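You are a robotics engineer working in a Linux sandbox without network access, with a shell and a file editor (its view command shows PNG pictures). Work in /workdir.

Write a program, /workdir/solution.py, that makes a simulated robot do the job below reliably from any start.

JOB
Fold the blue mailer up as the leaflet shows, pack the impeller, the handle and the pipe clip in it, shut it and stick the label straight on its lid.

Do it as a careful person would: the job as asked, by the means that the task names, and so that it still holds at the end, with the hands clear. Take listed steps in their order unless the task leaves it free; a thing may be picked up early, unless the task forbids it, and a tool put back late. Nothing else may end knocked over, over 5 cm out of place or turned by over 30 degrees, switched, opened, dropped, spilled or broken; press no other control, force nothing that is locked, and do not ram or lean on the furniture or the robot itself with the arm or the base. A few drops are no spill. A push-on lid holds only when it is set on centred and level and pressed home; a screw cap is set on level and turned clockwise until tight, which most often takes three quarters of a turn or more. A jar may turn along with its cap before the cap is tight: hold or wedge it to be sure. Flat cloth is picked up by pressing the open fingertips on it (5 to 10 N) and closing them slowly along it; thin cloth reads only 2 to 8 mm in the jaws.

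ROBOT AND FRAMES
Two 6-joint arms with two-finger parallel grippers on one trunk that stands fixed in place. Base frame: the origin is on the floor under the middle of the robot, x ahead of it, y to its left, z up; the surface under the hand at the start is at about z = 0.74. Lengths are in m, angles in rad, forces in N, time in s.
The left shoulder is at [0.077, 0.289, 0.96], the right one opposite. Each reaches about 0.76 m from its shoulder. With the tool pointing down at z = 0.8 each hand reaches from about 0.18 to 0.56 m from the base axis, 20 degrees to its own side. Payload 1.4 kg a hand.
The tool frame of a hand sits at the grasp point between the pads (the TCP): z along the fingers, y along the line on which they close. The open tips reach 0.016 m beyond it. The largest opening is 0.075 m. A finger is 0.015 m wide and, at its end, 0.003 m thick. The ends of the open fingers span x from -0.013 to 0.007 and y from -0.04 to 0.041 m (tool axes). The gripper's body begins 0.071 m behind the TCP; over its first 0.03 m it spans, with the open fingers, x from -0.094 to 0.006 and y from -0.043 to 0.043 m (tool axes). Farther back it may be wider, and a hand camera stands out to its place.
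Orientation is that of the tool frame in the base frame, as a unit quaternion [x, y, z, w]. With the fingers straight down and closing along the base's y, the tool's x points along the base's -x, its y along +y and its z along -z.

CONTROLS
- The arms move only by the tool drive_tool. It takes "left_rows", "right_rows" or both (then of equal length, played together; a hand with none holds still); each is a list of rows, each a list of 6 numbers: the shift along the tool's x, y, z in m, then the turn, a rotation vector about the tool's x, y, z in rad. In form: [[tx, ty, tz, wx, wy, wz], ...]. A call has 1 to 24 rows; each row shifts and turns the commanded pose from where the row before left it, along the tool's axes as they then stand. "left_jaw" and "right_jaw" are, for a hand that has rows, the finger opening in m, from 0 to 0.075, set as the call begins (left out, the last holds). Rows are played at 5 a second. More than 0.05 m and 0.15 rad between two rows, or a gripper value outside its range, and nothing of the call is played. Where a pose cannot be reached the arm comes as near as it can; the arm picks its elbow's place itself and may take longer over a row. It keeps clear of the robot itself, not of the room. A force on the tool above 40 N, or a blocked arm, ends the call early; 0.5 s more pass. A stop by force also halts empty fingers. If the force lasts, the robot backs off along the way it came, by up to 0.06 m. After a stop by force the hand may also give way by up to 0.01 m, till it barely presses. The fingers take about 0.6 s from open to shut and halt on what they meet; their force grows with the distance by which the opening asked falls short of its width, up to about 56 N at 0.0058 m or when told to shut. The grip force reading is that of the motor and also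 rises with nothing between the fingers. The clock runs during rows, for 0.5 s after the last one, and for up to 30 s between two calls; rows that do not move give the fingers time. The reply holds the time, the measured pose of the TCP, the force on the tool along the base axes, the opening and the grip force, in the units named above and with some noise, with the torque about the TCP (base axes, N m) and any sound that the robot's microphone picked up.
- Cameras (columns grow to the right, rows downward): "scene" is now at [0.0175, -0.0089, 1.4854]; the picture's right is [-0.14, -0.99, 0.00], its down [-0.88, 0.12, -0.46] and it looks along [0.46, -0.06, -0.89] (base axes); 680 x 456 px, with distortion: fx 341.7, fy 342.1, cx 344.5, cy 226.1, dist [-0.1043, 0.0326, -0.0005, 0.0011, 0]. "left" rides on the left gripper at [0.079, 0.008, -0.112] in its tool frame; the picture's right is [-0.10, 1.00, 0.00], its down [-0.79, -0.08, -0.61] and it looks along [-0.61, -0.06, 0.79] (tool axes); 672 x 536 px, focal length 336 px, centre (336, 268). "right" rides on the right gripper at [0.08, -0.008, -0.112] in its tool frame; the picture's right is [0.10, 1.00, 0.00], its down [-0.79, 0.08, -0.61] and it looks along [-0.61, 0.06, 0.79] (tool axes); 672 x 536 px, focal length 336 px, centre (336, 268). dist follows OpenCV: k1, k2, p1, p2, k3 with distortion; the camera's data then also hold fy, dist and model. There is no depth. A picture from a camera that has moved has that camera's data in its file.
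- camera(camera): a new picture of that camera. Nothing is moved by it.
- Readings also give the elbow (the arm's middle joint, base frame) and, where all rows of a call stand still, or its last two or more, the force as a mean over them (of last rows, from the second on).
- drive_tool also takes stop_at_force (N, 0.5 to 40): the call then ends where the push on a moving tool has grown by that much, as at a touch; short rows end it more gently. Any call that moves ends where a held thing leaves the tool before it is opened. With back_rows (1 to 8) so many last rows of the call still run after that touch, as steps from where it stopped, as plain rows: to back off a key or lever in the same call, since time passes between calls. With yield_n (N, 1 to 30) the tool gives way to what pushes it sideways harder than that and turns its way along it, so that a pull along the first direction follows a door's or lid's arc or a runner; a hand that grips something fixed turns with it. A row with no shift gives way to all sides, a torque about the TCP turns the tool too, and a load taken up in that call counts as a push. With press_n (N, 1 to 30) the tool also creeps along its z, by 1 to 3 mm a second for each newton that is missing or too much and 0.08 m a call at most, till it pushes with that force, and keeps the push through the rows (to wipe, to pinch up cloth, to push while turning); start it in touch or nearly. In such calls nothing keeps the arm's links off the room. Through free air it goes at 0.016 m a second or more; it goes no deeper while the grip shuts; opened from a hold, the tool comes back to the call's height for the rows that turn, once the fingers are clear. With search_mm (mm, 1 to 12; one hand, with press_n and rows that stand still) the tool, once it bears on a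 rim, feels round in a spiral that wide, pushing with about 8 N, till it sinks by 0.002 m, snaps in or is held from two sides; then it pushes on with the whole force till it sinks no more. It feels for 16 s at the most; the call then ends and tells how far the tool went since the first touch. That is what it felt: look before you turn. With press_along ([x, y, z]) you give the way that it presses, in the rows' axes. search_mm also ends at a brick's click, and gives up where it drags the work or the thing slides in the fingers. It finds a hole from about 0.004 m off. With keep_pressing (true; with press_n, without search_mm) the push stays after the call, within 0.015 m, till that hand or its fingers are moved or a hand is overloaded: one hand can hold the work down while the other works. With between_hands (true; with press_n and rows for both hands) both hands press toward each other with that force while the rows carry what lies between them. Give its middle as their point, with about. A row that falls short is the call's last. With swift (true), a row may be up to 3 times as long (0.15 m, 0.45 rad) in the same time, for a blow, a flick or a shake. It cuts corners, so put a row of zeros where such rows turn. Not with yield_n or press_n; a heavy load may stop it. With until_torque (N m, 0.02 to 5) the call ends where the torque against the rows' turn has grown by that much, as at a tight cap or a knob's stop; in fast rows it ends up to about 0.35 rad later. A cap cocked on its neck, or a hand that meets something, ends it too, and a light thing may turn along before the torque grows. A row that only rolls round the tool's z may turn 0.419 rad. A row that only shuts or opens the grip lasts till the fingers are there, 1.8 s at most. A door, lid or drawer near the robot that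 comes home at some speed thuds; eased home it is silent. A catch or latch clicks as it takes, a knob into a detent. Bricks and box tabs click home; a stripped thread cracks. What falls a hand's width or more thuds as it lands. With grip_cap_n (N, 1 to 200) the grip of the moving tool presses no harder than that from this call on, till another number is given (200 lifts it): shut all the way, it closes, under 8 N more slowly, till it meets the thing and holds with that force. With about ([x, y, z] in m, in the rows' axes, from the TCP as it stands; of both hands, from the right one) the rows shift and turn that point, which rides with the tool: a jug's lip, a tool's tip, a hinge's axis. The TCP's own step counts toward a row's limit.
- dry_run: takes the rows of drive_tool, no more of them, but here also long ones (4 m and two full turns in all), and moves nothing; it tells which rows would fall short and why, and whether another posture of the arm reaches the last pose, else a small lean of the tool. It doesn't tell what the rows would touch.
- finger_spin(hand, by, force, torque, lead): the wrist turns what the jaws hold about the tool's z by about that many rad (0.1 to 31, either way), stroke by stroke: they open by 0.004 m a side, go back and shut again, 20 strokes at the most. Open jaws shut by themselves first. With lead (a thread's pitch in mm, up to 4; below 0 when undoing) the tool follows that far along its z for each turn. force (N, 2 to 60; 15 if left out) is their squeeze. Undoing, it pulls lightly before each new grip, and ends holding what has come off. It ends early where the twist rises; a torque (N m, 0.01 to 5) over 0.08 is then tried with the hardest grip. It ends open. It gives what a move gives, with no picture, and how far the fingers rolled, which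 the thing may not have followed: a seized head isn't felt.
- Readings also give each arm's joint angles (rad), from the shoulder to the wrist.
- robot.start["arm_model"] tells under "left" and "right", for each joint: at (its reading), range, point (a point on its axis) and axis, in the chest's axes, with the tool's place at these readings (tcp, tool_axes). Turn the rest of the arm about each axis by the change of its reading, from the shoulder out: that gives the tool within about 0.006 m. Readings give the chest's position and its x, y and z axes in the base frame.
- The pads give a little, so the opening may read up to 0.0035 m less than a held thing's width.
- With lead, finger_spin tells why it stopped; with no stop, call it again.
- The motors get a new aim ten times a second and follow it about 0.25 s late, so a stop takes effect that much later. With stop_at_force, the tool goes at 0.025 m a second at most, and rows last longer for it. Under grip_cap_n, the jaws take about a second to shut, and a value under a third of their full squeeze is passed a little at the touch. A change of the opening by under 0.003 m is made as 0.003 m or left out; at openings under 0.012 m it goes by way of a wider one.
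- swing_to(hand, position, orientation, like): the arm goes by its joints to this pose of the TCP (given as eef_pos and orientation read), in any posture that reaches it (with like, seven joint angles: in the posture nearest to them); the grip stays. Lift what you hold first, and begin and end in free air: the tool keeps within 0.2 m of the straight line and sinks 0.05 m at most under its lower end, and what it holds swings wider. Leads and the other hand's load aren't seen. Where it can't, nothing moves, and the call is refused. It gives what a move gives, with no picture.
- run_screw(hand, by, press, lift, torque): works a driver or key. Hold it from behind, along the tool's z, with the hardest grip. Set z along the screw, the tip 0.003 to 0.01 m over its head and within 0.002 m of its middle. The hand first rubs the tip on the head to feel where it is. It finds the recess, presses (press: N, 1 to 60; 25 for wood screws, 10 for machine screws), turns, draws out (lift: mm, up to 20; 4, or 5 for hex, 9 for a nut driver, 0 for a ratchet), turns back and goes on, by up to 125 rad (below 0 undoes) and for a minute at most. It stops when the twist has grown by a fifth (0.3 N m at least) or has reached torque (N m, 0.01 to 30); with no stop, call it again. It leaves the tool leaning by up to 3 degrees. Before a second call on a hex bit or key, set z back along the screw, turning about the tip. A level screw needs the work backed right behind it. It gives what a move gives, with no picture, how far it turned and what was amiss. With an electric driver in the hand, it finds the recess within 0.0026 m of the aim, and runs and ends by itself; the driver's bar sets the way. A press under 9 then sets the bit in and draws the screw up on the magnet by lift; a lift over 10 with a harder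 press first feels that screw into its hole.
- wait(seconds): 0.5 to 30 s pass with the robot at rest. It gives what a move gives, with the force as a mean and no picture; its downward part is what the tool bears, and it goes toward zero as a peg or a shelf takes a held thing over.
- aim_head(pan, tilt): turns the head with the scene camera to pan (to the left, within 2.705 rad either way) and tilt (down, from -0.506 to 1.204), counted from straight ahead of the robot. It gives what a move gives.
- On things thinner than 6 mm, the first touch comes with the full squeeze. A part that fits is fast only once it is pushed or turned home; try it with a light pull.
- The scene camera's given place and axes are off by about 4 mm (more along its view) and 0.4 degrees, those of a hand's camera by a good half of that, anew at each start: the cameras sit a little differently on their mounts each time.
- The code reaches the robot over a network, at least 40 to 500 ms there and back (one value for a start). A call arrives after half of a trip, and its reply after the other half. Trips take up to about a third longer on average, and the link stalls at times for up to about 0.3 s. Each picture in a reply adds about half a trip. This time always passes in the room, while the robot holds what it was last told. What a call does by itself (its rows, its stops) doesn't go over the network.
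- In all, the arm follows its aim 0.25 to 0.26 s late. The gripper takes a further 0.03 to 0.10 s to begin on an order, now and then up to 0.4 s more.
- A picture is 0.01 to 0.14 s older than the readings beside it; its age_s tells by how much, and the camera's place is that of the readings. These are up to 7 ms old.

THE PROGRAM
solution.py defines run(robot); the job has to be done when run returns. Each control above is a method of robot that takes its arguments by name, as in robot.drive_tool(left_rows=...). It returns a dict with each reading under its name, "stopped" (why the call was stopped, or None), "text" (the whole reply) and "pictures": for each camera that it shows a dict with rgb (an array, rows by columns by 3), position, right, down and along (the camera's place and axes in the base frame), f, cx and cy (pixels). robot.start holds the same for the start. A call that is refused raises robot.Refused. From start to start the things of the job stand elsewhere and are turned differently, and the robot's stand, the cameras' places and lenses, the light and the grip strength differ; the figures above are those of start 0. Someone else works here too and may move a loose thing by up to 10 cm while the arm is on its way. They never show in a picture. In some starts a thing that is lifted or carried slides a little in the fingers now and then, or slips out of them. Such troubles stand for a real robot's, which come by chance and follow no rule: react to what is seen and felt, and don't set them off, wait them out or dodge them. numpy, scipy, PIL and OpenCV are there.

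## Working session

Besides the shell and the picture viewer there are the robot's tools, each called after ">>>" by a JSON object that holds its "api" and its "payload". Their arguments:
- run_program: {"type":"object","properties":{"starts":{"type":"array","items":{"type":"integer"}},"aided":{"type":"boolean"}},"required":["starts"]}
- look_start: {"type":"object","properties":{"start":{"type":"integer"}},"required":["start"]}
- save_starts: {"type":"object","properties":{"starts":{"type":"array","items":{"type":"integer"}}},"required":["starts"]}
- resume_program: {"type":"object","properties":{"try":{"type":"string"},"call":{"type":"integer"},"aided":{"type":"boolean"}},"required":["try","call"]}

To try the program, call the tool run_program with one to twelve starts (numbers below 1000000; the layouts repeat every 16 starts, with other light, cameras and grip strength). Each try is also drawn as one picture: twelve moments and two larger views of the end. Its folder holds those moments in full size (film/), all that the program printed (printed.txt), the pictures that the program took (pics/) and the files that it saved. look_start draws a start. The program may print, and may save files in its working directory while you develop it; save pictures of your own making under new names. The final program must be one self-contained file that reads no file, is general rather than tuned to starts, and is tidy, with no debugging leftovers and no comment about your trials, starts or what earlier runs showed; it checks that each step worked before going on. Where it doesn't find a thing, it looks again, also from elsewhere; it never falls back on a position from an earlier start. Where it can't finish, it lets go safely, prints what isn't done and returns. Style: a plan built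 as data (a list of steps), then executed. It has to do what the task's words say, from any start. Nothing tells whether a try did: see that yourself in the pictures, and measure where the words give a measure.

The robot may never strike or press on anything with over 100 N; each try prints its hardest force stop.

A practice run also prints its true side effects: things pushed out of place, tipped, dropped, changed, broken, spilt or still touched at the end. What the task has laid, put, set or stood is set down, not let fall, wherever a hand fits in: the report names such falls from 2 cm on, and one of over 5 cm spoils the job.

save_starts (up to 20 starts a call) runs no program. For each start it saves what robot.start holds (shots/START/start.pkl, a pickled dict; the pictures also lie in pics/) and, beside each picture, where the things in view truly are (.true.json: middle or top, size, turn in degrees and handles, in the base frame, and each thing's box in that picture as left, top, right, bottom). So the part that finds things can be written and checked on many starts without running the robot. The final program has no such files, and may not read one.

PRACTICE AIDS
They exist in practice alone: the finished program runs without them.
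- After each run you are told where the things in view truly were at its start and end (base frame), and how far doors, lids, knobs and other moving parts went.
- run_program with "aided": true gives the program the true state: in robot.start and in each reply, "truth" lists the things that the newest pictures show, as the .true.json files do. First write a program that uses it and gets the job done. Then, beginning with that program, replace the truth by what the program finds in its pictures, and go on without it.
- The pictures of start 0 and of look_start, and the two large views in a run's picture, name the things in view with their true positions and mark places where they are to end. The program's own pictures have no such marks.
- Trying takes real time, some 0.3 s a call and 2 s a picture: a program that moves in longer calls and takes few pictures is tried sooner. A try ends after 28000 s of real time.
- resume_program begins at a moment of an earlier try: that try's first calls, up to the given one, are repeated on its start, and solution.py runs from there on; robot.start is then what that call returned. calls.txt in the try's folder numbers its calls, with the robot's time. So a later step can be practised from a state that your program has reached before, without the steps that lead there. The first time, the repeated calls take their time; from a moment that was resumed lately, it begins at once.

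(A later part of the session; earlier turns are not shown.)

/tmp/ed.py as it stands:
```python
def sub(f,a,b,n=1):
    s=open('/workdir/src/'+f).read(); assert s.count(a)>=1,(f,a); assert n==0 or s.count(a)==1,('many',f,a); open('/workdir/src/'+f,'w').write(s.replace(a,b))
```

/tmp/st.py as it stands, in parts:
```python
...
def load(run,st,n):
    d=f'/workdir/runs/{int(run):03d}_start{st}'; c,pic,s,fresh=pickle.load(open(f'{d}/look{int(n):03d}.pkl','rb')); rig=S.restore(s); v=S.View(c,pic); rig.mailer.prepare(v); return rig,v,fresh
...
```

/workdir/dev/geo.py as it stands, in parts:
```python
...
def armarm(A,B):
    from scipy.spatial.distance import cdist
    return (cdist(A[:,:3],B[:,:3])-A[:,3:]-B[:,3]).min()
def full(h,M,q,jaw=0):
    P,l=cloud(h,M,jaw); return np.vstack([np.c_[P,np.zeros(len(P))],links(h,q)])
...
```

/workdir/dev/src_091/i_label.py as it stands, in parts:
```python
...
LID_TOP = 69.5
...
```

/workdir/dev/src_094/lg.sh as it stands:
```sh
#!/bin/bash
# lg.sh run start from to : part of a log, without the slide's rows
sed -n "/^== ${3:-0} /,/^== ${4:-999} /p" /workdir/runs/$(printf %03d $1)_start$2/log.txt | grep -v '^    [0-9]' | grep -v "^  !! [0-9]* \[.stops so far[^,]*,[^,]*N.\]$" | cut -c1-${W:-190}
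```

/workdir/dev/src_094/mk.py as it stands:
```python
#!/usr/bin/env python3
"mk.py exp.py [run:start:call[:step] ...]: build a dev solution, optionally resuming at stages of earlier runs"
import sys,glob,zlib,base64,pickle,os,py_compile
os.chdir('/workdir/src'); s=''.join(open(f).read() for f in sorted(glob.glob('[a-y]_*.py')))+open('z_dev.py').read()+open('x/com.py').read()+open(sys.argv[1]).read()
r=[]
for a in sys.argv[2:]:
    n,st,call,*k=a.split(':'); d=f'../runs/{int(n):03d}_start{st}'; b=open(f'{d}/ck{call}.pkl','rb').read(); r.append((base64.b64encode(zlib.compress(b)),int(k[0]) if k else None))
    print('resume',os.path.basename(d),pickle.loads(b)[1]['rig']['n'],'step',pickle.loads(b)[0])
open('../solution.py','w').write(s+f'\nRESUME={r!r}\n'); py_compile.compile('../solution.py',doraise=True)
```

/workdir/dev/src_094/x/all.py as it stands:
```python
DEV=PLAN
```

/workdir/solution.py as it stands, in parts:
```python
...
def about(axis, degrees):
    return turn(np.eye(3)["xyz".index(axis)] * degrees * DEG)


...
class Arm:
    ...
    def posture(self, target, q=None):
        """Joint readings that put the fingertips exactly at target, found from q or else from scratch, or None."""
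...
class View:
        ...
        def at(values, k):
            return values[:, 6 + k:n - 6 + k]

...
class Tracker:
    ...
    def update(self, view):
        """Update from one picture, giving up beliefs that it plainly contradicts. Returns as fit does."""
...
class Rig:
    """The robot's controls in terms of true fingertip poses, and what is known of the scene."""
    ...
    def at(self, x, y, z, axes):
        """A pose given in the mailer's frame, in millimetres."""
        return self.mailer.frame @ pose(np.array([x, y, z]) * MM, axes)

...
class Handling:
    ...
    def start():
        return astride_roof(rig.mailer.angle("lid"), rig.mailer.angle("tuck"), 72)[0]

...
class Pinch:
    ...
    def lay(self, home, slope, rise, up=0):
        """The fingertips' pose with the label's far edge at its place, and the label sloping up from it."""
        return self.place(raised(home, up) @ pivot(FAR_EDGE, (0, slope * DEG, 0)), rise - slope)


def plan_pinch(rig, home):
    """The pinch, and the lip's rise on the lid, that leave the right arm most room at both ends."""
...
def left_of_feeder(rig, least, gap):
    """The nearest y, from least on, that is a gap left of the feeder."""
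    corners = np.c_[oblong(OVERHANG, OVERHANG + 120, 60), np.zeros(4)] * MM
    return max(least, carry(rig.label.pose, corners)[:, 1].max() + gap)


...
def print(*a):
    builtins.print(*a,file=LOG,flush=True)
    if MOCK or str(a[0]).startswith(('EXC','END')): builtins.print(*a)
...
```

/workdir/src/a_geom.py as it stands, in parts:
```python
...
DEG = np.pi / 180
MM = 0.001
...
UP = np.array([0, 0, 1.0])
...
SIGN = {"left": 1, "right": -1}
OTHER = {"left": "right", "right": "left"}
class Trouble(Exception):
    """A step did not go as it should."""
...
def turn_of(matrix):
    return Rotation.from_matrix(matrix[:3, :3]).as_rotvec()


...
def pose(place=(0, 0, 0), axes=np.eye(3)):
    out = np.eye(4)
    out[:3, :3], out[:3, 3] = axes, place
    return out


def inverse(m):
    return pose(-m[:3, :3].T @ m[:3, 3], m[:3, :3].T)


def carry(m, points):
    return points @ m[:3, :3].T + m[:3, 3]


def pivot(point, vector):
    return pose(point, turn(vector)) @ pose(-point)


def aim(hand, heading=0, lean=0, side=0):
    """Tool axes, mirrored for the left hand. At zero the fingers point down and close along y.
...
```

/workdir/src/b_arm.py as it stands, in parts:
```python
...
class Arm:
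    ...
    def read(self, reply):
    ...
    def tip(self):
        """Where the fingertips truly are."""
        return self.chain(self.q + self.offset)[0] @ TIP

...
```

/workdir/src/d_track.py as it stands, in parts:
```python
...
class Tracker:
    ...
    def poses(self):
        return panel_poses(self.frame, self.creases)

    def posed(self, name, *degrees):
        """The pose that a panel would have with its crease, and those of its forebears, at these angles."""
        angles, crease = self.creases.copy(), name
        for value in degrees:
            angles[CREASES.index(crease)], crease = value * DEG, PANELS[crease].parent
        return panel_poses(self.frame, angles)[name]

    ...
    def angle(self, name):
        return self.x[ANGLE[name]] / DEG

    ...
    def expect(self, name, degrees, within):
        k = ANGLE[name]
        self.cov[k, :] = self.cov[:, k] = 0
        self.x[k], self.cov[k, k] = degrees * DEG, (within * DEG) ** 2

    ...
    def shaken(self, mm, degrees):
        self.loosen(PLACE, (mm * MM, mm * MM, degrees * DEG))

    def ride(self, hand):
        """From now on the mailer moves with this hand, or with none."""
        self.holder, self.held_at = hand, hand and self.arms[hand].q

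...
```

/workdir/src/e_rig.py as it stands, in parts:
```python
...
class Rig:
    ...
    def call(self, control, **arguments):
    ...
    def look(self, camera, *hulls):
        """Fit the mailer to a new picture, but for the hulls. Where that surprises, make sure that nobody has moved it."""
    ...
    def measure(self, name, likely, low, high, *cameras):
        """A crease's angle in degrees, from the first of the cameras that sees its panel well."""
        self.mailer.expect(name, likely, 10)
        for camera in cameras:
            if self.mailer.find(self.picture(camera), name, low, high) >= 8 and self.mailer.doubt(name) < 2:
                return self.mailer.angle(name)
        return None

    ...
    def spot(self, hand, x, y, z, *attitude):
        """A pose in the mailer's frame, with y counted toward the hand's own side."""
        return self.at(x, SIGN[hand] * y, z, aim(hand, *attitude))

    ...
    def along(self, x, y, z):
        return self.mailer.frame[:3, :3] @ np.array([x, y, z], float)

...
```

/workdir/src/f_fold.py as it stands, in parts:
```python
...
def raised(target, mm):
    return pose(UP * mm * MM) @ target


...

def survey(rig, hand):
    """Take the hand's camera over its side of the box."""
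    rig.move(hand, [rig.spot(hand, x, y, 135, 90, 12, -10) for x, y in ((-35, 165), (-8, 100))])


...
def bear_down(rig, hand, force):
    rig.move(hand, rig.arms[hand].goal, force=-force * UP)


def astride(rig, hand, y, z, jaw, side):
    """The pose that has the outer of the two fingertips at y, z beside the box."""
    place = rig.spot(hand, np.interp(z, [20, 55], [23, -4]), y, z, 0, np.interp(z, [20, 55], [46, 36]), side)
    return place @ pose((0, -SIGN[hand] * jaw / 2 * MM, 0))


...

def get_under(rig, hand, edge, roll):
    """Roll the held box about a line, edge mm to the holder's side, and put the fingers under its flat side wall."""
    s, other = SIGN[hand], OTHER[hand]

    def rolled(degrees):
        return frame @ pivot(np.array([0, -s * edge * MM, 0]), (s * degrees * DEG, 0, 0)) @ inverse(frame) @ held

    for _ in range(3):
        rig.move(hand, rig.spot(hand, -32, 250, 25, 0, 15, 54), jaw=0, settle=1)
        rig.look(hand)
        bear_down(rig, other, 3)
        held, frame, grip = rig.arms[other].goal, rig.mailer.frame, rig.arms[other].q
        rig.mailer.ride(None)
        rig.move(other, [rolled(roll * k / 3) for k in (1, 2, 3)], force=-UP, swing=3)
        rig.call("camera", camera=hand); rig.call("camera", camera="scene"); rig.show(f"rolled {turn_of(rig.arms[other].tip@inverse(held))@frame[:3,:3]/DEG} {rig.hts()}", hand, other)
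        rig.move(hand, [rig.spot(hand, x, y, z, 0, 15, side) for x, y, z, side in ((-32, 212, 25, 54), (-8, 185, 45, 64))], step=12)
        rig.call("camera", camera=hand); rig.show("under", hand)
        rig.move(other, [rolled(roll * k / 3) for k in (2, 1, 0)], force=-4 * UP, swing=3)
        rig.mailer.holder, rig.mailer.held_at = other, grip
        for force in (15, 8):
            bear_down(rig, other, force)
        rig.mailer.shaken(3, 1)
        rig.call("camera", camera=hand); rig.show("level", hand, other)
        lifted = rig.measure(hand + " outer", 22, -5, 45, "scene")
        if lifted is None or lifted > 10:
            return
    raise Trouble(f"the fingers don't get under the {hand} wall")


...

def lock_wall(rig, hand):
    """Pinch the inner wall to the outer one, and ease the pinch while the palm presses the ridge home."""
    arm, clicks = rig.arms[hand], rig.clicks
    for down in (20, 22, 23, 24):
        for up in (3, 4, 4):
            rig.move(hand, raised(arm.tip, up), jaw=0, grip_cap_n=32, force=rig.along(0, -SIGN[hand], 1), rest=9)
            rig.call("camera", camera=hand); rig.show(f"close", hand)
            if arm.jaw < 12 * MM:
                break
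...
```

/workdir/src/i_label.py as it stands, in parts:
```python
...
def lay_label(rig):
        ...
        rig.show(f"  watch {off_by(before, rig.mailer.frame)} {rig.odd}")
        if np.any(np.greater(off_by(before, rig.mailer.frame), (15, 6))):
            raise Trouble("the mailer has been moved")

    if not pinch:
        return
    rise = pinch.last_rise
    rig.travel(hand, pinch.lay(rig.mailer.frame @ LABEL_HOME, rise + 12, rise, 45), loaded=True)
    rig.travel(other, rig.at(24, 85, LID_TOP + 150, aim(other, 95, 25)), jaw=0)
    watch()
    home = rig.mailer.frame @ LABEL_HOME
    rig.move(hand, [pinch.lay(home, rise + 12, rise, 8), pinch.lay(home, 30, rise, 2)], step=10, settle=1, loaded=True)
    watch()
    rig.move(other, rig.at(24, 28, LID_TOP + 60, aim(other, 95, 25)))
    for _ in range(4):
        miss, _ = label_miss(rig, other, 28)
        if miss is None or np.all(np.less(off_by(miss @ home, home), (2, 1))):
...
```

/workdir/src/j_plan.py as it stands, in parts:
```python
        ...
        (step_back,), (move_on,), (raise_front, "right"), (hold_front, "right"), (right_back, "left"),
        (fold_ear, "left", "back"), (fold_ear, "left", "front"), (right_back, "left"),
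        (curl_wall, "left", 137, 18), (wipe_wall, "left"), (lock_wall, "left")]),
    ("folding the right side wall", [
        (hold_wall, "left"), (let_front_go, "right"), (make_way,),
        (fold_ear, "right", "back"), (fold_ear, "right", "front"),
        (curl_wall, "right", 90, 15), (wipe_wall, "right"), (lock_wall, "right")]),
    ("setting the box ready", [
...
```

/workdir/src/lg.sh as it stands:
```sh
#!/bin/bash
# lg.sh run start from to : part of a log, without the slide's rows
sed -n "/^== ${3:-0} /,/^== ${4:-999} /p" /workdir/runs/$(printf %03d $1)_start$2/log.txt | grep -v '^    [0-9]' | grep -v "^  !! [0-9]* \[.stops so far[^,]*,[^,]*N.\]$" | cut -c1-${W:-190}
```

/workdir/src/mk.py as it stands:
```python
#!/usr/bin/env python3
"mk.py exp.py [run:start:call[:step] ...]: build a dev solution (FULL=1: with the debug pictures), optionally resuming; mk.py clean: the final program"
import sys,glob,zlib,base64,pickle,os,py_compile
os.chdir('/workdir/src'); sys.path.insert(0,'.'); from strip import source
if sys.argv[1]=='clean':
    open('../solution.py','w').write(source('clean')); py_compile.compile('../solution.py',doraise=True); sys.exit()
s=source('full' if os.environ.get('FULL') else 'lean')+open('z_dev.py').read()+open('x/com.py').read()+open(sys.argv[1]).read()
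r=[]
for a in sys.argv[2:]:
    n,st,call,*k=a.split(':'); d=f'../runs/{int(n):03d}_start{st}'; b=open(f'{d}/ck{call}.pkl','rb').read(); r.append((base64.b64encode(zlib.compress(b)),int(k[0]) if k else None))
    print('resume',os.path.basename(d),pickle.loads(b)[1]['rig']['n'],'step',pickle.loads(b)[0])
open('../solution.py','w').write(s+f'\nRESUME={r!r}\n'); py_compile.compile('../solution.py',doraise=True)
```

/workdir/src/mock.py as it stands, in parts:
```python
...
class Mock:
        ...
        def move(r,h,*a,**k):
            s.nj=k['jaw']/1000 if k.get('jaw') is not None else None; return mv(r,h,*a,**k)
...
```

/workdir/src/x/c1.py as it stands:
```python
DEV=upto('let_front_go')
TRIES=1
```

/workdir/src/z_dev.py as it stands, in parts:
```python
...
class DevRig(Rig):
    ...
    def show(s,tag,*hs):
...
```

View /tmp/m.png

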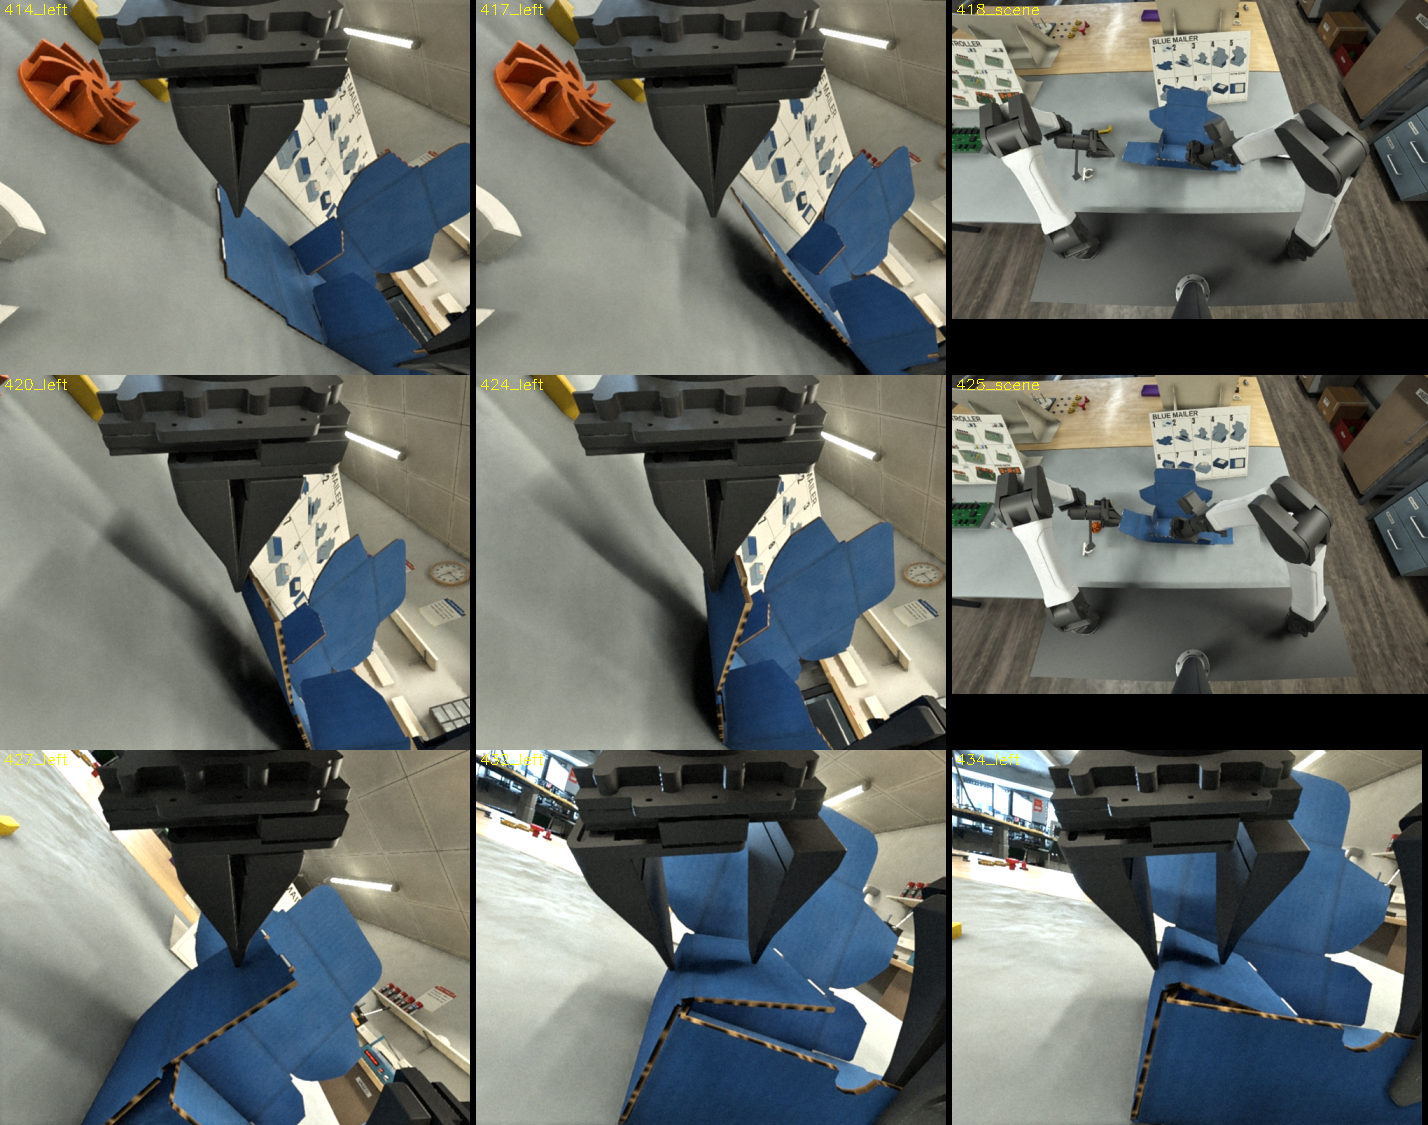

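```bash
cd /workdir/src; python3 - <<'EOF'
import sys; sys.path.insert(0,'/tmp')
from ed import sub
s=open('f_fold.py').read()
a=s.index('def get_under'); b=s.index('def lock_wall')
s=s[:a]+'''def on_wall(rig, hand, total, lean, side, jaw=0):
    """The pose that has the inner finger on the inner wall, at total degrees from flat."""
    s, curl = SIGN[hand], max(0, total - 90) / 2
    point = carry(rig.mailer.posed(hand + " inner", curl, curl, min(90, total)), np.array([-4, s * 203, -3]) * MM)
    axes = rig.mailer.frame[:3, :3] @ aim(hand, 0, lean, side)
    return pose(point + axes[:, 1] * s * (jaw / 2 + 2) * MM, axes)


def lift_wall(rig, hand, edge, roll):
    """Roll the held box about a line, edge mm to the holder's side, reach under its flat side wall and bend that up."""
    s, other, outer = SIGN[hand], OTHER[hand], hand + " outer"

    def rolled(degrees):
        return frame @ pivot(np.array([0, -s * edge * MM, 0]), (s * degrees * DEG, 0, 0)) @ inverse(frame) @ held

    for attempt in range(4):
        if rig.mailer.angle(outer) > 17:
            return
        if attempt == 3:
            raise Trouble(f"the {outer} wall doesn't come off the table")
        rig.move(hand, rig.spot(hand, -32, 250, 25, 0, 15, 54), jaw=0, settle=1)
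        rig.look(hand)
        bear_down(rig, other, 3)
        held, frame, grip = rig.arms[other].goal, rig.mailer.frame, rig.arms[other].q
        rig.mailer.ride(None)
        rig.move(other, [raised(rolled(roll * k / 3), 3 * k * attempt) for k in (1, 2, 3)], force=-UP, swing=3)
        rig.call("camera", camera=hand); rig.call("camera", camera="scene"); rig.show(f"rolled {turn_of(rig.arms[other].tip@inverse(held))@frame[:3,:3]/DEG} {rig.hts()}", hand, other)
        rig.move(hand, [rig.spot(hand, -32, 208, 25, 0, 15, 54), rig.spot(hand, -8, 185, 45, 0, 15, 64)], step=12)
        rig.call("camera", camera=hand); rig.show("under", hand)
        rig.move(other, [rolled(roll * k / 3) for k in (2, 1, 0)], force=-4 * UP, swing=3)
        rig.mailer.holder, rig.mailer.held_at = other, grip
        for force in (15, 8):
            bear_down(rig, other, force)
        rig.mailer.shaken(3, 1)
        way = [on_wall(rig, hand, total, lean, side) for total, lean, side in ((35, 15, 64), (50, 20, 64), (68, 30, 60))]
        rig.move(hand, way, step=9, force=rig.along(0, -s * 0.7, 0.5), rest=10)
        rig.call("camera", camera=hand); rig.show("lifted", hand, other)
        rig.move(hand, [way[1], way[0], rig.spot(hand, -8, 250, 55, 0, 15, 64), rig.spot(hand, 0, 245, 160, 0, 10, 40)])
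        if "back" not in rig.mailer.settled:
            rig.mailer.expect("back", rig.mailer.angle("back") - 3, 4)
        rig.measure(outer, 30, -5, 60, hand, "scene")
        rig.look("scene")


def curl_wall(rig, hand):
    """Raise a side's outer wall and roll its inner wall over the ears."""
    s = SIGN[hand]
    if rig.mailer.angle(hand + " top") + rig.mailer.angle(hand + " inner") > 45:
        rig.move(hand, [astride(rig, hand, 185, z, 60, 52) for z in (110, 50)], jaw=60, settle=1)
        rig.look(hand)
        return rig.move(hand, [astride(rig, hand, y, z, 60, side) for y, z, side in ((140, 46, 48), (115, 54, 42), (92, 57, 36))],
                        step=6, force=rig.along(0, -s * 1.5, -0.5))
    rig.move(hand, rig.spot(hand, -8, 245, 34, 0, 15, 58), jaw=0, settle=1)
    rig.look(hand)
    rig.move(hand, [rig.spot(hand, -8, 205, 34, 0, 15, 58), rig.spot(hand, -4, 185, 45, 0, 15, 64)], step=12)
    rig.move(hand, [on_wall(rig, hand, *stage) for stage in ((35, 15, 64), (50, 20, 64), (70, 30, 60), (88, 36, 55))],
             step=9, force=rig.along(0, -s * 0.7, 0.5))
    rig.call("camera", camera=hand); rig.show("up", hand)
    rig.move(hand, on_wall(rig, hand, 92, 36, 52, 60), step=10)
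    rig.move(hand, on_wall(rig, hand, 100, 36, 52, 60), jaw=60, step=4, rest=3)
    rig.move(hand, [on_wall(rig, hand, total, 36, side, 60) for total, side in ((130, 45), (158, 36))],
             step=6, force=rig.along(0, -s * 1.5, -1))


'''+s[b:]
open('f_fold.py','w').write(s)
sub('j_plan.py','''(fold_ear, "left", "front"), (right_back, "left"),
        (curl_wall, "left", 137, 18),''','''(fold_ear, "left", "front"), (lift_wall, "left", 137, 18), (right_back, "left"),
        (curl_wall, "left"),''')
sub('j_plan.py','''(fold_ear, "right", "front"),
        (curl_wall, "right", 90, 15),''','''(fold_ear, "right", "front"), (lift_wall, "right", 90, 15),
        (curl_wall, "right"),''')
EOF
./mk.py x/all.py; (python3 mock.py 0 > /tmp/m3.txt 2>&1 &) ; ALL=1 python3 mock.py 9 2>&1 | grep -E "^== (1[5-9]|2[0-9]) |EXC"; sleep 8; cat /tmp/m3.txt; echo "DEV=upto('let_wall_go')
TRIES=1" > x/c1.py; FULL=1 ./mk.py x/c1.py 103:140:348
```

```text
== 15 fold_ear left back @192 l:left back ear -4@195-206(30,61,27) l:cross -20@195-206(74,118,12)
== 16 fold_ear left front @211 l:cross -20@215-225(-63,122,37) l:left front ear -3@225-225(-31,61,39)
== 17 lift_wall left 137 18 @229 r:front -4@231-236(-60,-25,39) r:cross -20@231-236(-60,-25,39)
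== 18 right_back left @241 l:cross -20@244-247(143,58,184)
== 19 curl_wall left @250 l:left inner -4@252-253(-4,180,69) l:cross -20@252-253(-4,185,45)
== 20 wipe_wall left @257 l:left inner -4@257-263(-3,73,58) l:cross -20@257-263(-4,73,72) l:left front ear -1@260-263(10,75,37) l:left back ear 0@262-263(23,76,19)
== 21 lock_wall left @264 l:left inner -2@264-267(23,76,22) l:left front ear 0@264-267(23,76,22) l:left back ear 0@264-267(23,76,16) l:cross -20@264-267(23,76,22)
== 22 hold_wall left @268 l:left outer -4@268-269(23,76,27) l:left top -2@268-269(23,76,27) l:left inner 3@268-269(23,76,27)
== 24 make_way @274 l:left outer -4@274-275(23,76,27) l:left top -3@274-275(21,105,27) l:left inner -4@274-275(22,86,27) l:left front ear -2@274-274(21,105,27) l:cross -20@274-274(22,86,27)
== 25 fold_ear right back @277 r:right back ear -3@280-291(29,-60,25) r:cross -20@280-291(73,-118,13)
== 26 fold_ear right front @295 r:cross -20@299-309(-62,-122,37) r:right front ear -4@309-309(-25,-68,39)
== 27 lift_wall right 90 15 @313 r:feeder 11@313-313(-32,-250,25) l:left outer -4@315-320(23,76,27) l:left top -2@315-320(23,80,29) l:left inner -4@315-320(23,82,29) l:left front ear -2@316-318(23,80,29) l:left back ear -3@316-318(23,80,29) l:cross -20@316-318(23,80,29)
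== 28 curl_wall right @325 r:feeder 10@325-325(-8,-245,34) r:right inner -4@327-328(-4,-180,69) r:cross -20@327-328(-4,-185,45)
== 29 wipe_wall right @332 r:right inner -4@332-338(-3,-73,58) r:cross -20@332-338(-4,-73,72) r:right front ear -1@335-338(10,-75,37) r:right back ear 0@337-338(23,-76,19)
stroke left 8 [ 30. 200.   3.] [ 0.9 -1.4 -9.9] to [325.  20.] 0 #56 
stroke right 8 [  30. -200.    3.] [ 0.9  1.4 -9.9] to [325.  20.] 0 #60 
stroke left 8 [ 30. 200.   3.] [ 0.9 -1.4 -9.9] to [420.  75.] 0 #161 
stroke right 8 [  30. -200.    3.] [ 0.9  1.4 -9.9] to [420.  75.] 0 #165 
== 42 fold_tuck right @437 r:bent -6@441-441(32,-48,176)
resume 103_start140 348 step 17
```

>>> {"api": "resume_program", "payload": {"try": "103_start140", "call": 348, "aided": true}}

```text
start 140: the program ran to its end; ended at 1024 s after 182 calls; force stops 0; side effects: wp mailer left side is still touched; wp mailer left inner is still touched; wp mailer left roll is still touched; picture: runs/108_start140/film.png
truly, at the start (base frame, m): blue mailer middle [0.272, 0.047, 0.741], turned -117.0 degrees; impeller middle [0.475, 0.272, 0.748], turned 91.0 degrees; blue mailer inside top [0.276, 0.045, 0.743], turned -117.0 degrees; handle middle [0.223, 0.278, 0.748], turned -165.0 degrees; pipe clip middle [0.334, 0.328, 0.748], turned -176.0 degrees; label middle [0.42, -0.373, 0.815], turned -98.0 degrees; blue mailer right outer wall middle [0.217, -0.062, 0.741], turned to -0.0 degrees (shut 90.0, open 0.0); blue mailer right back ear middle [0.302, -0.091, 0.741], turned to 0.0 degrees (shut 90.0, open 0.0); blue mailer right wall top middle [0.2, -0.096, 0.741], turned to 0.0 degrees (shut 90.0, open 0.0); blue mailer back wall middle [0.353, 0.006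, 0.741], turned to -0.0 degrees (shut 90.0, open 0.0); blue mailer left inner wall middle [0.361, 0.223, 0.741], turned to 0.0 degrees (shut 90.0, open 0.0); blue mailer left front ear middle [0.242, 0.186, 0.741], turned to -0.0 degrees (shut 90.0, open 0.0); blue mailer left wall top middle [0.344, 0.19, 0.741], turned to 0.0 degrees (shut 90.0, open 0.0); blue mailer right inner wall middle [0.184, -0.128, 0.741], turned to 0.0 degrees (shut 90.0, open 0.0); blue mailer front wall middle [0.192, 0.088, 0.741], turned to 0.0 degrees (shut 90.0, open 0.0); blue mailer left outer wall middle [0.328, 0.157, 0.741], turned to -0.0 degrees (shut 90.0, open 0.0)
truly, at the end (base frame, m): blue mailer middle [0.403, 0.19, 0.743], turned -89.0 degrees; blue mailer inside top [0.407, 0.19, 0.745], turned -89.0 degrees; handle middle [0.548, 0.407, 0.748], turned 99.0 degrees; pipe clip middle [0.339, 0.412, 0.748], turned -171.0 degrees; label middle [0.42, -0.373, 0.815], turned -98.0 degrees; blue mailer right outer wall middle [0.403, 0.102, 0.778], turned to 89.6 degrees (shut 90.0, open 0.0); blue mailer left outer wall middle [0.4, 0.278, 0.778], turned to 90.3 degrees (shut 90.0, open 0.0); blue mailer left inner wall middle [0.4, 0.272, 0.778], turned to 94.2 degrees (shut 90.0, open 0.0); blue mailer right wall top middle [0.402, 0.105, 0.811], turned to 92.5 degrees (shut 90.0, open 0.0); blue mailer right front ear middle [0.371, 0.104, 0.776], turned to 89.5 degrees (shut 90.0, open 0.0); blue mailer left front ear middle [0.368, 0.274, 0.776], turned to 89.9 degrees (shut 90.0, open 0.0); blue mailer left wall top middle [0.399, 0.274, 0.812], turned to 86.2 degrees (shut 90.0, open 0.0); blue mailer back wall middle [0.459, 0.191, 0.78], turned to 88.2 degrees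 (shut 90.0, open 0.0); blue mailer front wall middle [0.344, 0.189, 0.775], turned to 88.4 degrees (shut 90.0, open 0.0); blue mailer left lid wing middle [0.452, 0.293, 0.868], turned to 10.5 degrees (shut 90.0, open 0.0); blue mailer right lid wing middle [0.46, 0.089, 0.868], turned to 0.1 degrees (shut 90.0, open 0.0)
truly, parts that move: blue mailer right outer wall turns from 90 (shut) to 0 (open) degrees: -0 at the start, -0.1 to 90.4 on the way, 89.6 at the end; blue mailer right back ear turns from 90 (shut) to 0 (open) degrees: 0 at the start, -12.3 to 151.6 on the way, 89.5 at the end; blue mailer right wall top turns from 90 (shut) to 0 (open) degrees: 0 at the start, -0.1 to 99.8 on the way, 92.5 at the end; blue mailer back wall turns from 90 (shut) to 0 (open) degrees: -0 at the start, -0 to 142.2 on the way, 88.2 at the end; blue mailer left inner wall turns from 90 (shut) to 0 (open) degrees: 0 at the start, -0.1 to 111.5 on the way, 94.2 at the end; blue mailer left front ear turns from 90 (shut) to 0 (open) degrees: -0 at the start, -0 to 149.5 on the way, 89.9 at the end; blue mailer left wall top turns from 90 (shut) to 0 (open) degrees: 0 at the start, -0.2 to 86.2 on the way, 86.2 at the end; blue mailer right inner wall turns from 90 (shut) to 0 (open) degrees: 0 at the start, 0 to 106.4 on the way, 86.9 at the end
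END 31 530
```

```bash
cd /workdir/src; W=200 ./lg.sh 108 140 17 33
```

```text
== 17 lift_wall left 137 18 @348 t=707
rolled [15.9  0.5 -0.9] li35 lo30 b21 ro13 ri2 #355 l:[-32.4 243.6  25.5] F[ 2  2 -3] j0.0/40 r:[-61.3 -49.8  63.3] F[ 2  3 -2] j2.2/56 box(411,42,-4,t11) e(15,32,2) front=75 ro=2
under #357 l:[ -7.9 188.2  43.1] F[-2 -1  2] j0.0/40 box(413,41,-4,t11) e(13,33,2) li=2 lo=5 lt=3
lifted #362 l:[ -1.2 136.2 109.7] F[ 2  2 -2] j0.0/40 r:[-56.1 -26.4  34.8] F[-1 -3  7] j2.2/56 box(423,67,-2) e(4,9,1) front=85 li=6 lo=64 lt=6 ro=0
  measure left outer likely 30 -> 31.9+-0.2 true 30.8 #364 box(423,67,-3) e(5,8,2) li=1 lo=31
== 18 right_back left @365 t=735
  arc 103 now 102 b4 shift[ 1.5  1.9 -5.1] #373 l:[ 27.4  57.2 205.9] F[ 2  0 -1] j0.0/40 box(423,68,-2,t2) e(5,7,1) back=90 front=86 lid=12
  measure back likely 86 -> 82.9+-1.1 true 83.1 #376 box(423,68,-3) e(5,7,2) back=83 front=84 lid=1
== 19 curl_wall left @376 t=760
up #382 l:[ -4.4  95.3 118.5] F[ 3  2 -2] j0.0/41 back=81 lbe=89 li=3 lo=86 lt=4
== 20 wipe_wall left @385 t=777
wipe 57 48 [ 1.7 -0.  -1.9] #387 l:[-6.8 66.8 70.7] F[1 3 0] j48.0/0 lbe=93 lfe=94 li=15 lo=91 lt=64
wipe 56 38 [ 3.  -0.1 -2.2] #389 l:[-6.2 68.  61.2] F[-5  5  5] j38.1/0 lbe=100 lfe=105 li=23 lt=78
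  !! 390 ['stopped in row 6 (left hand): the held thing left the tool; the commanded pose is now the measured one']
wipe 50 34 [ 4.5 -0.1 -0.7] #393 l:[-2.8 68.6 48. ] F[-3  5  6] j34.3/2 box(423,68,-3) e(5,7,2) lbe=96 lfe=96 li=55
wipe 40 32 [ 7.7 -0.2  1.7] #395 l:[ 1.9 70.9 36. ] F[-1  3  6] j30.7/2 li=73 lt=76
wipe 28 30 [11.3 -0.2  5.1] #397 l:[11.1 72.9 22.4] F[-2  1  4] j28.5/1 lbe=92 lfe=90 li=83
wipe 20 30 [14.8 -0.3  8. ] #399 l:[17.  74.3 15.2] F[-2  0  5] j28.5/1 
wipe 19 30 [17.7 -0.4 10.4] #401 l:[18.2 74.2 15. ] F[-6  3  2] j28.5/2 
== 21 lock_wall left @401 t=793
close #403 l:[18.  81.2 16.3] F[ 4  2 -5] j8.7/35 box(423,66,-3) e(5,8,2) lbe=90 li=112 lt=68
press 20 #404 l:[15.  84.7 10.9] F[-1  2 25] j8.7/35 box(423,66,-3) e(5,8,2) 
eased 13 #406 l:[15.9 84.3 11.1] F[-3  2 26] j12.6/0 li=109
eased 0 #408 l:[15.1 85.5 10.9] F[-1  2 26] j8.7/38 back=82 lt=71
eased 13 #410 l:[16.  84.1 11.2] F[-3  1 26] j12.6/0 
eased 0 #412 l:[15.9 85.4 10.9] F[-3  3 26] j8.7/38 
  !! 413 ['heard: click, click']
eased 13 #414 l:[16.2 84.8 10.1] F[-2  0 25] j12.6/0 li=96 lt=84
== 22 hold_wall left @415 t=812
wall held #417 l:[15.  83.4 17.4] F[4 0 2] j8.8/34 box(423,66,-3,t4) e(5,8,2) back=87 front=88
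== 23 let_front_go right @417 t=815
== 24 make_way @421 t=819
carried #424 l:[12.2 85.3 15.1] F[-2  0 12] j8.8/34 box(395,182,-3,t3) e(7,10,1) 
== 25 fold_ear right back @424 t=826 l-res [ -7.5  16.6   6.  -46.9   0.6 -14.8]
  arc 148 now 149 b-1 shift[-0.2 -0.1  0. ] #438 r:[ 32.7 -56.9  24. ] F[-5 -3  3] j0.0/41 rbe=151
  measure right back ear likely 86 -> 93.0+-1.0 true 90.0 #443 box(395,182,-3,t3) e(7,9,1) rbe=90
== 26 fold_ear right front @443 t=871 l-res [ -4.1  14.9   9.7 -51.   11.4  -7.8]
  arc 148 now 150 b-1 shift[2.4 0.6 0.6] #459 r:[-35.7 -56.3  38. ] F[-3 -3  2] j0.0/41 rfe=142
  measure right front ear likely 86 -> 79.8+-1.4 true 84.6 #464 box(396,182,-3,t3) e(6,10,2) rfe=85
  arc 157 now 157 b-1 shift[3.2 3.3 2.2] #476 r:[-39.5 -54.5  36.9] F[-2 -3  2] j0.0/41 rfe=149
  measure right front ear likely 91 -> 84.6+-1.4 true 89.4 #481 rfe=89
== 27 lift_wall right 90 15 @481 t=953 l-res [ -4.3  14.6  10.4 -51.7   9.5  -9.8]
  strayed right [ -1.5  25.9   2.4 -42.  -21.7  28.7] [-0.9 -2.7 -0.4] #482 
rolled [-14.5   1.7  -0.3] li40 lo37 b24 ro51 ri69 #489 r:[ -26.2 -248.6   26.8] F[ 0 -1  2] j0.0/41 l:[14.4 94.6 16.4] F[-3  0  6] j8.7/34 box(400,190,-1,t13) e(3,2,-1) 
under #491 r:[  -8.2 -186.8   44.7] F[-2 -1  3] j0.0/41 
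lifted #496 r:[  -1.1 -133.1  111.6] F[ 4  1 -3] j0.0/41 l:[11.9 84.2 14. ] F[ 0  3 14] j8.8/34 box(400,187,-1,t2) e(7,9,1) ri=6 ro=63 rt=6
  measure right outer likely 30 -> 30.6+-0.3 true ? #498 box(400,186,-1,t2) e(9,12,1) lt=85 ri=1
== 28 curl_wall right @499 t=982 l-res [  3.6   8.6   6.5 -48.5  22.7 -17.9]
up #505 r:[ -2.  -93.8 122.7] F[-1 -2 -3] j0.0/41 box(400,186,-1,t2) e(6,10,1) ri=3 ro=87 rt=4
== 29 wipe_wall right @508 t=999 l-res [  2.1   8.4   5.7 -46.8  21.5 -17.8]
wipe 57 48 [-0.4  0.  -4.7] #510 r:[ -3.5 -67.5  75.3] F[-3 -9  7] j48.7/2 ri=12 ro=90 rt=63
wipe 56 38 [-1.3 -0.  -5. ] #512 r:[ -2.7 -70.4  61.1] F[-4 -8  5] j38.0/1 box(400,187,-1,t2) e(6,9,1) ri=10 rt=95
wipe 50 34 [ 0.4  0.  -8.6] #514 r:[ -2.9 -70.4  56.6] F[ -4 -10   8] j34.5/3 ri=20 rt=100
wipe 40 32 [  3.   0. -10.] #516 r:[  2.8 -72.   42.3] F[-4 -7  7] j32.0/3 ri=43
  !! 517 ['stopped in row 3 (right hand): the held thing left the tool; the commanded pose is now the measured one']
wipe 28 30 [ 4.8  0.  -9.4] #520 r:[ 12.1 -74.5  27.1] F[-2 -4  7] j29.6/3 box(401,188,0,t2) e(6,10,1) ri=57
wipe 20 30 [ 6.   0.1 -8.5] #522 r:[ 20.2 -75.6  18.5] F[-3 -3  7] j29.7/4 box(402,189,0,t2) e(5,9,1) ri=60
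wipe 19 30 [ 7.4  0.1 -8. ] #524 r:[ 20.3 -75.1  18.2] F[-6 -6  7] j29.7/4 box(402,189,1,t2) e(6,10,0) 
== 30 lock_wall right @524 t=1015 l-res [  2.5   7.6   7.6 -52.9   1.3 -33.8] r-res [-16.7  37.8 -13.8 -56.6  -9.2 -18.1]
close #526 r:[ 18.4 -83.4  20.7] F[ 1 -1 -4] j9.0/33 box(403,190,1,t2) e(5,10,1) li=94 ri=106 rt=74
press 20 #527 r:[ 19.2 -88.7  16.6] F[-4 -3 22] j9.1/32 
  !! 528 ['heard: click, click']
eased 13 #529 r:[ 18.9 -87.4  14. ] F[-3 -2 21] j13.2/0 ri=88 rt=92
== 31 stop @530 t=1024 l-res [  4.7   8.3   5.9 -50.8  -1.8 -35.8]
END 31 530
```

```bash
cd /workdir/src; python3 - <<'EOF'
import sys; sys.path.insert(0,'/tmp')
from ed import sub
sub('f_fold.py','''def survey(rig, hand):''','''def right_front(rig, hand):
    """Bring the held front wall quite upright, so that its ear lies low."""
    change = rig.mailer.posed("front", np.clip(rig.mailer.angle("front") + 4, 80, 89)) @ inverse(rig.mailer.poses["front"])
    rig.mailer.ride(None)
    rig.move(hand, change @ rig.arms[hand].goal, force=-8 * UP)
    rig.mailer.ride(hand)
    rig.mailer.expect("front", 88, 2)
    rig.mailer.shaken(2, 1)
    rig.show("front righted", hand)


def survey(rig, hand):''')
sub('j_plan.py','''(right_back, "left"),
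        (curl_wall, "left"),''','''(right_back, "left"),
        (right_front, "right"), (curl_wall, "left"),''')
EOF
./mk.py x/all.py; (python3 mock.py 5 > /tmp/m3.txt 2>&1 &) ; python3 mock.py 11 2>&1 | grep -v stroke; sleep 8; grep -v stroke /tmp/m3.txt; pgrep -f mock.py
```

```text
== 4 step_back @37 l:bent -3@37-37(230,404,160)
== 5 lay_out @41 r:bent -2@49-49(254,-85,160)
== 43 fold_tuck right @432 r:bent -6@436-436(32,-48,176)
== 55 lay_label @553 l:carm 5@554-566(24,85,219) l:arm 1@554-554(24,85,219) r:carm 6@557-568(7,25,165) r:arm 1@557-557(7,25,165)
21371
```

```bash
cd /workdir/src; grep -v stroke /tmp/m3.txt; cat > /tmp/labroom.py <<'EOF'
import sys,os,pickle,json,glob
sys.path[:0]=['/workdir','/workdir/dev']; os.chdir('/workdir/dev'); import geo; os.chdir('/tmp/mock')
import solution as S, numpy as np
class R: pass
C=[(24,85,150,25),(24,110,150,25),(24,120,165,25),(24,135,150,25),(24,135,170,25),(24,28,60,25)]
for n in range(16):
    r=R(); r.start=pickle.load(open(f'/workdir/shots/{n}/start.pkl','rb')); t={}
    for f in glob.glob(f'/workdir/shots/{n}/pics/*.true.json'):
        j=json.load(open(f)); t.update({x['name']:x for x in(j if isinstance(j,list) else j['things'])})
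    rig=S.Rig(r); rig.show=lambda *a:0; T=t['label']; rig.label.pose=S.pose(T['centre'],S.about('z',T['yaw']+90))@S.pose((-0.0455,0,0))
    a=rig.arms['left']; a.wanted=a.posture(S.pose((0.3,0.42,1.05),S.aim('left',-20,25))); b=rig.arms['right']
    rig.mailer.x[:3]=0.395,S.left_of_feeder(rig,0.02,0.28),30*S.DEG
    home=rig.mailer.frame@S.LABEL_HOME; p=S.plan_pinch(rig,home); rise=p.last_rise
    Rs=[p.lay(home,rise+12,rise,45),p.lay(home,rise+12,rise,8),p.lay(home,30,rise,2)]
    B=[geo.full('right',M,b.posture(M),0.0) if b.posture(M) is not None else None for M in Rs]
    o=[]
    for x,y,z,l in C:
        M=rig.at(x,y,S.LID_TOP+z,S.aim('left',95,l)); q=a.posture(M)
        if q is None: o.append('  --  '); continue
        A=geo.full('left',M,q,0.0); o.append('/'.join(f'{geo.armarm(A[::2],k[::2])*1e3:.0f}' for k in B if k is not None).rjust(11))
    print(n,p.corner,rise,*o)
EOF
python3 /tmp/labroom.py
```

```text
== 43 fold_tuck right @436 r:bent -6@440-440(32,-48,176)
0 1 30  81/103/117  98/117/130 113/131/145 118/134/146 127/143/155    34/34/45
1 1 30  76/100/114  84/104/114  95/106/117  92/105/114 100/108/120    35/36/47
2 1 45     1/13/41    -13/4/35   -10/16/48    -14/8/37    -5/24/46     5/15/38
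3 -1 30 111/117/130 114/122/134 120/130/143 122/131/143 127/138/151    58/75/86
4 1 30  82/107/122 100/122/136 116/138/152 120/140/152 130/152/165    32/33/44
5 1 30  81/103/117  98/117/130 113/131/145 118/134/146 127/143/155    34/34/45
6 1 30   70/85/100    73/86/97   78/88/102    74/82/94   81/88/102    35/35/46
7 1 30  81/103/117  98/117/130 113/131/145 118/134/146 127/143/155    34/34/45
8 1 30  81/102/117  98/117/130 113/131/144 118/134/146 127/142/155    33/34/44
9 1 30  76/100/114  84/105/114  95/106/117  93/105/114 101/108/120    35/36/47
10 1 30  81/103/117  98/117/130 113/131/145 118/134/146 127/143/155    34/34/45
11 1 45     1/13/41    -15/3/34   -13/15/47    -16/6/36    -7/23/44     5/15/38
12 1 30   70/85/100    73/86/97   78/88/102    74/82/94   81/88/102    35/35/46
13 1 30  81/103/117  98/117/130 113/131/145 118/134/146 127/143/155    34/34/45
14 1 30  82/107/122 100/122/136 116/138/152 120/140/152 130/152/165    33/33/45
15 1 30  83/110/125 100/124/138 116/141/155 120/141/154 130/154/168    31/32/44
```

```bash
cd /workdir/src; sed -i 's/^C=.*/C=[(24,85,150,25),(24,60,150,25),(45,85,150,25),(60,70,150,25),(45,60,150,25),(45,70,120,25),(45,60,170,25),(24,28,60,25)]/; s/for n in range(16)/for n in (0,2,3,6,9,11)/' /tmp/labroom.py; python3 /tmp/labroom.py; sed -n '/^def aim/,/^def /p' a_geom.py
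```

```text
0 1 30  81/103/117   68/93/109  93/116/131  96/120/136  82/107/123   70/90/106  96/121/137    34/34/45
2 1 45     1/13/41    22/29/53    16/26/54    37/44/70    33/40/65    26/26/45    35/51/78     5/15/38
3 -1 30 111/117/130 111/116/128 132/137/149 146/151/162 128/136/148 119/132/141 133/142/156    58/75/86
6 1 30   70/85/100   67/89/104  87/104/118  96/119/133  82/107/121   69/88/104  96/117/132    35/35/46
9 1 30  76/100/114   69/97/112  91/115/131  98/122/138  84/110/127   72/91/107  98/126/139    35/36/47
11 1 45     1/13/41    20/26/51    16/25/54    37/44/70    33/40/65    27/25/45    35/51/78     5/15/38
def aim(hand, heading=0, lean=0, side=0):
    """Tool axes, mirrored for the left hand. At zero the fingers point down and close along y.

    heading turns the hand inward, lean points the fingers along the heading, side points them
    across it (inward at heading 0). Degrees."""
    s = -SIGN[hand]
    return about("z", s * heading) @ about("x", s * side) @ about("y", -lean) @ np.diag([-1.0, 1, -1])


def between(a, b, step, swing):
```

```bash
cd /workdir/src; python3 - <<'EOF'
import sys; sys.path.insert(0,'/tmp')
from ed import sub
sub('i_label.py','rig.at(24, 85, LID_TOP + 150,','rig.at(48, 64, LID_TOP + 150,')
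EOF
./mk.py x/all.py; (python3 mock.py 2 > /tmp/m3.txt 2>&1 &) ; python3 mock.py 11 2>&1 | grep -v stroke; while pgrep -f "python3 mock.py" >/dev/null; do sleep 2; done; grep -v stroke /tmp/m3.txt
```

```text
== 4 step_back @37 l:bent -3@37-37(230,404,160)
== 5 lay_out @41 r:bent -2@49-49(254,-85,160)
== 43 fold_tuck right @432 r:bent -6@436-436(32,-48,176)
== 55 lay_label @553 l:carm 10@566-566(28,5,70) r:carm 10@567-568(-18,25,95)
== 43 fold_tuck right @482 r:bent -6@486-486(32,-48,176)
== 55 lay_label @604 l:carm 9@617-617(28,5,70) r:carm 9@618-619(-18,25,95)
```

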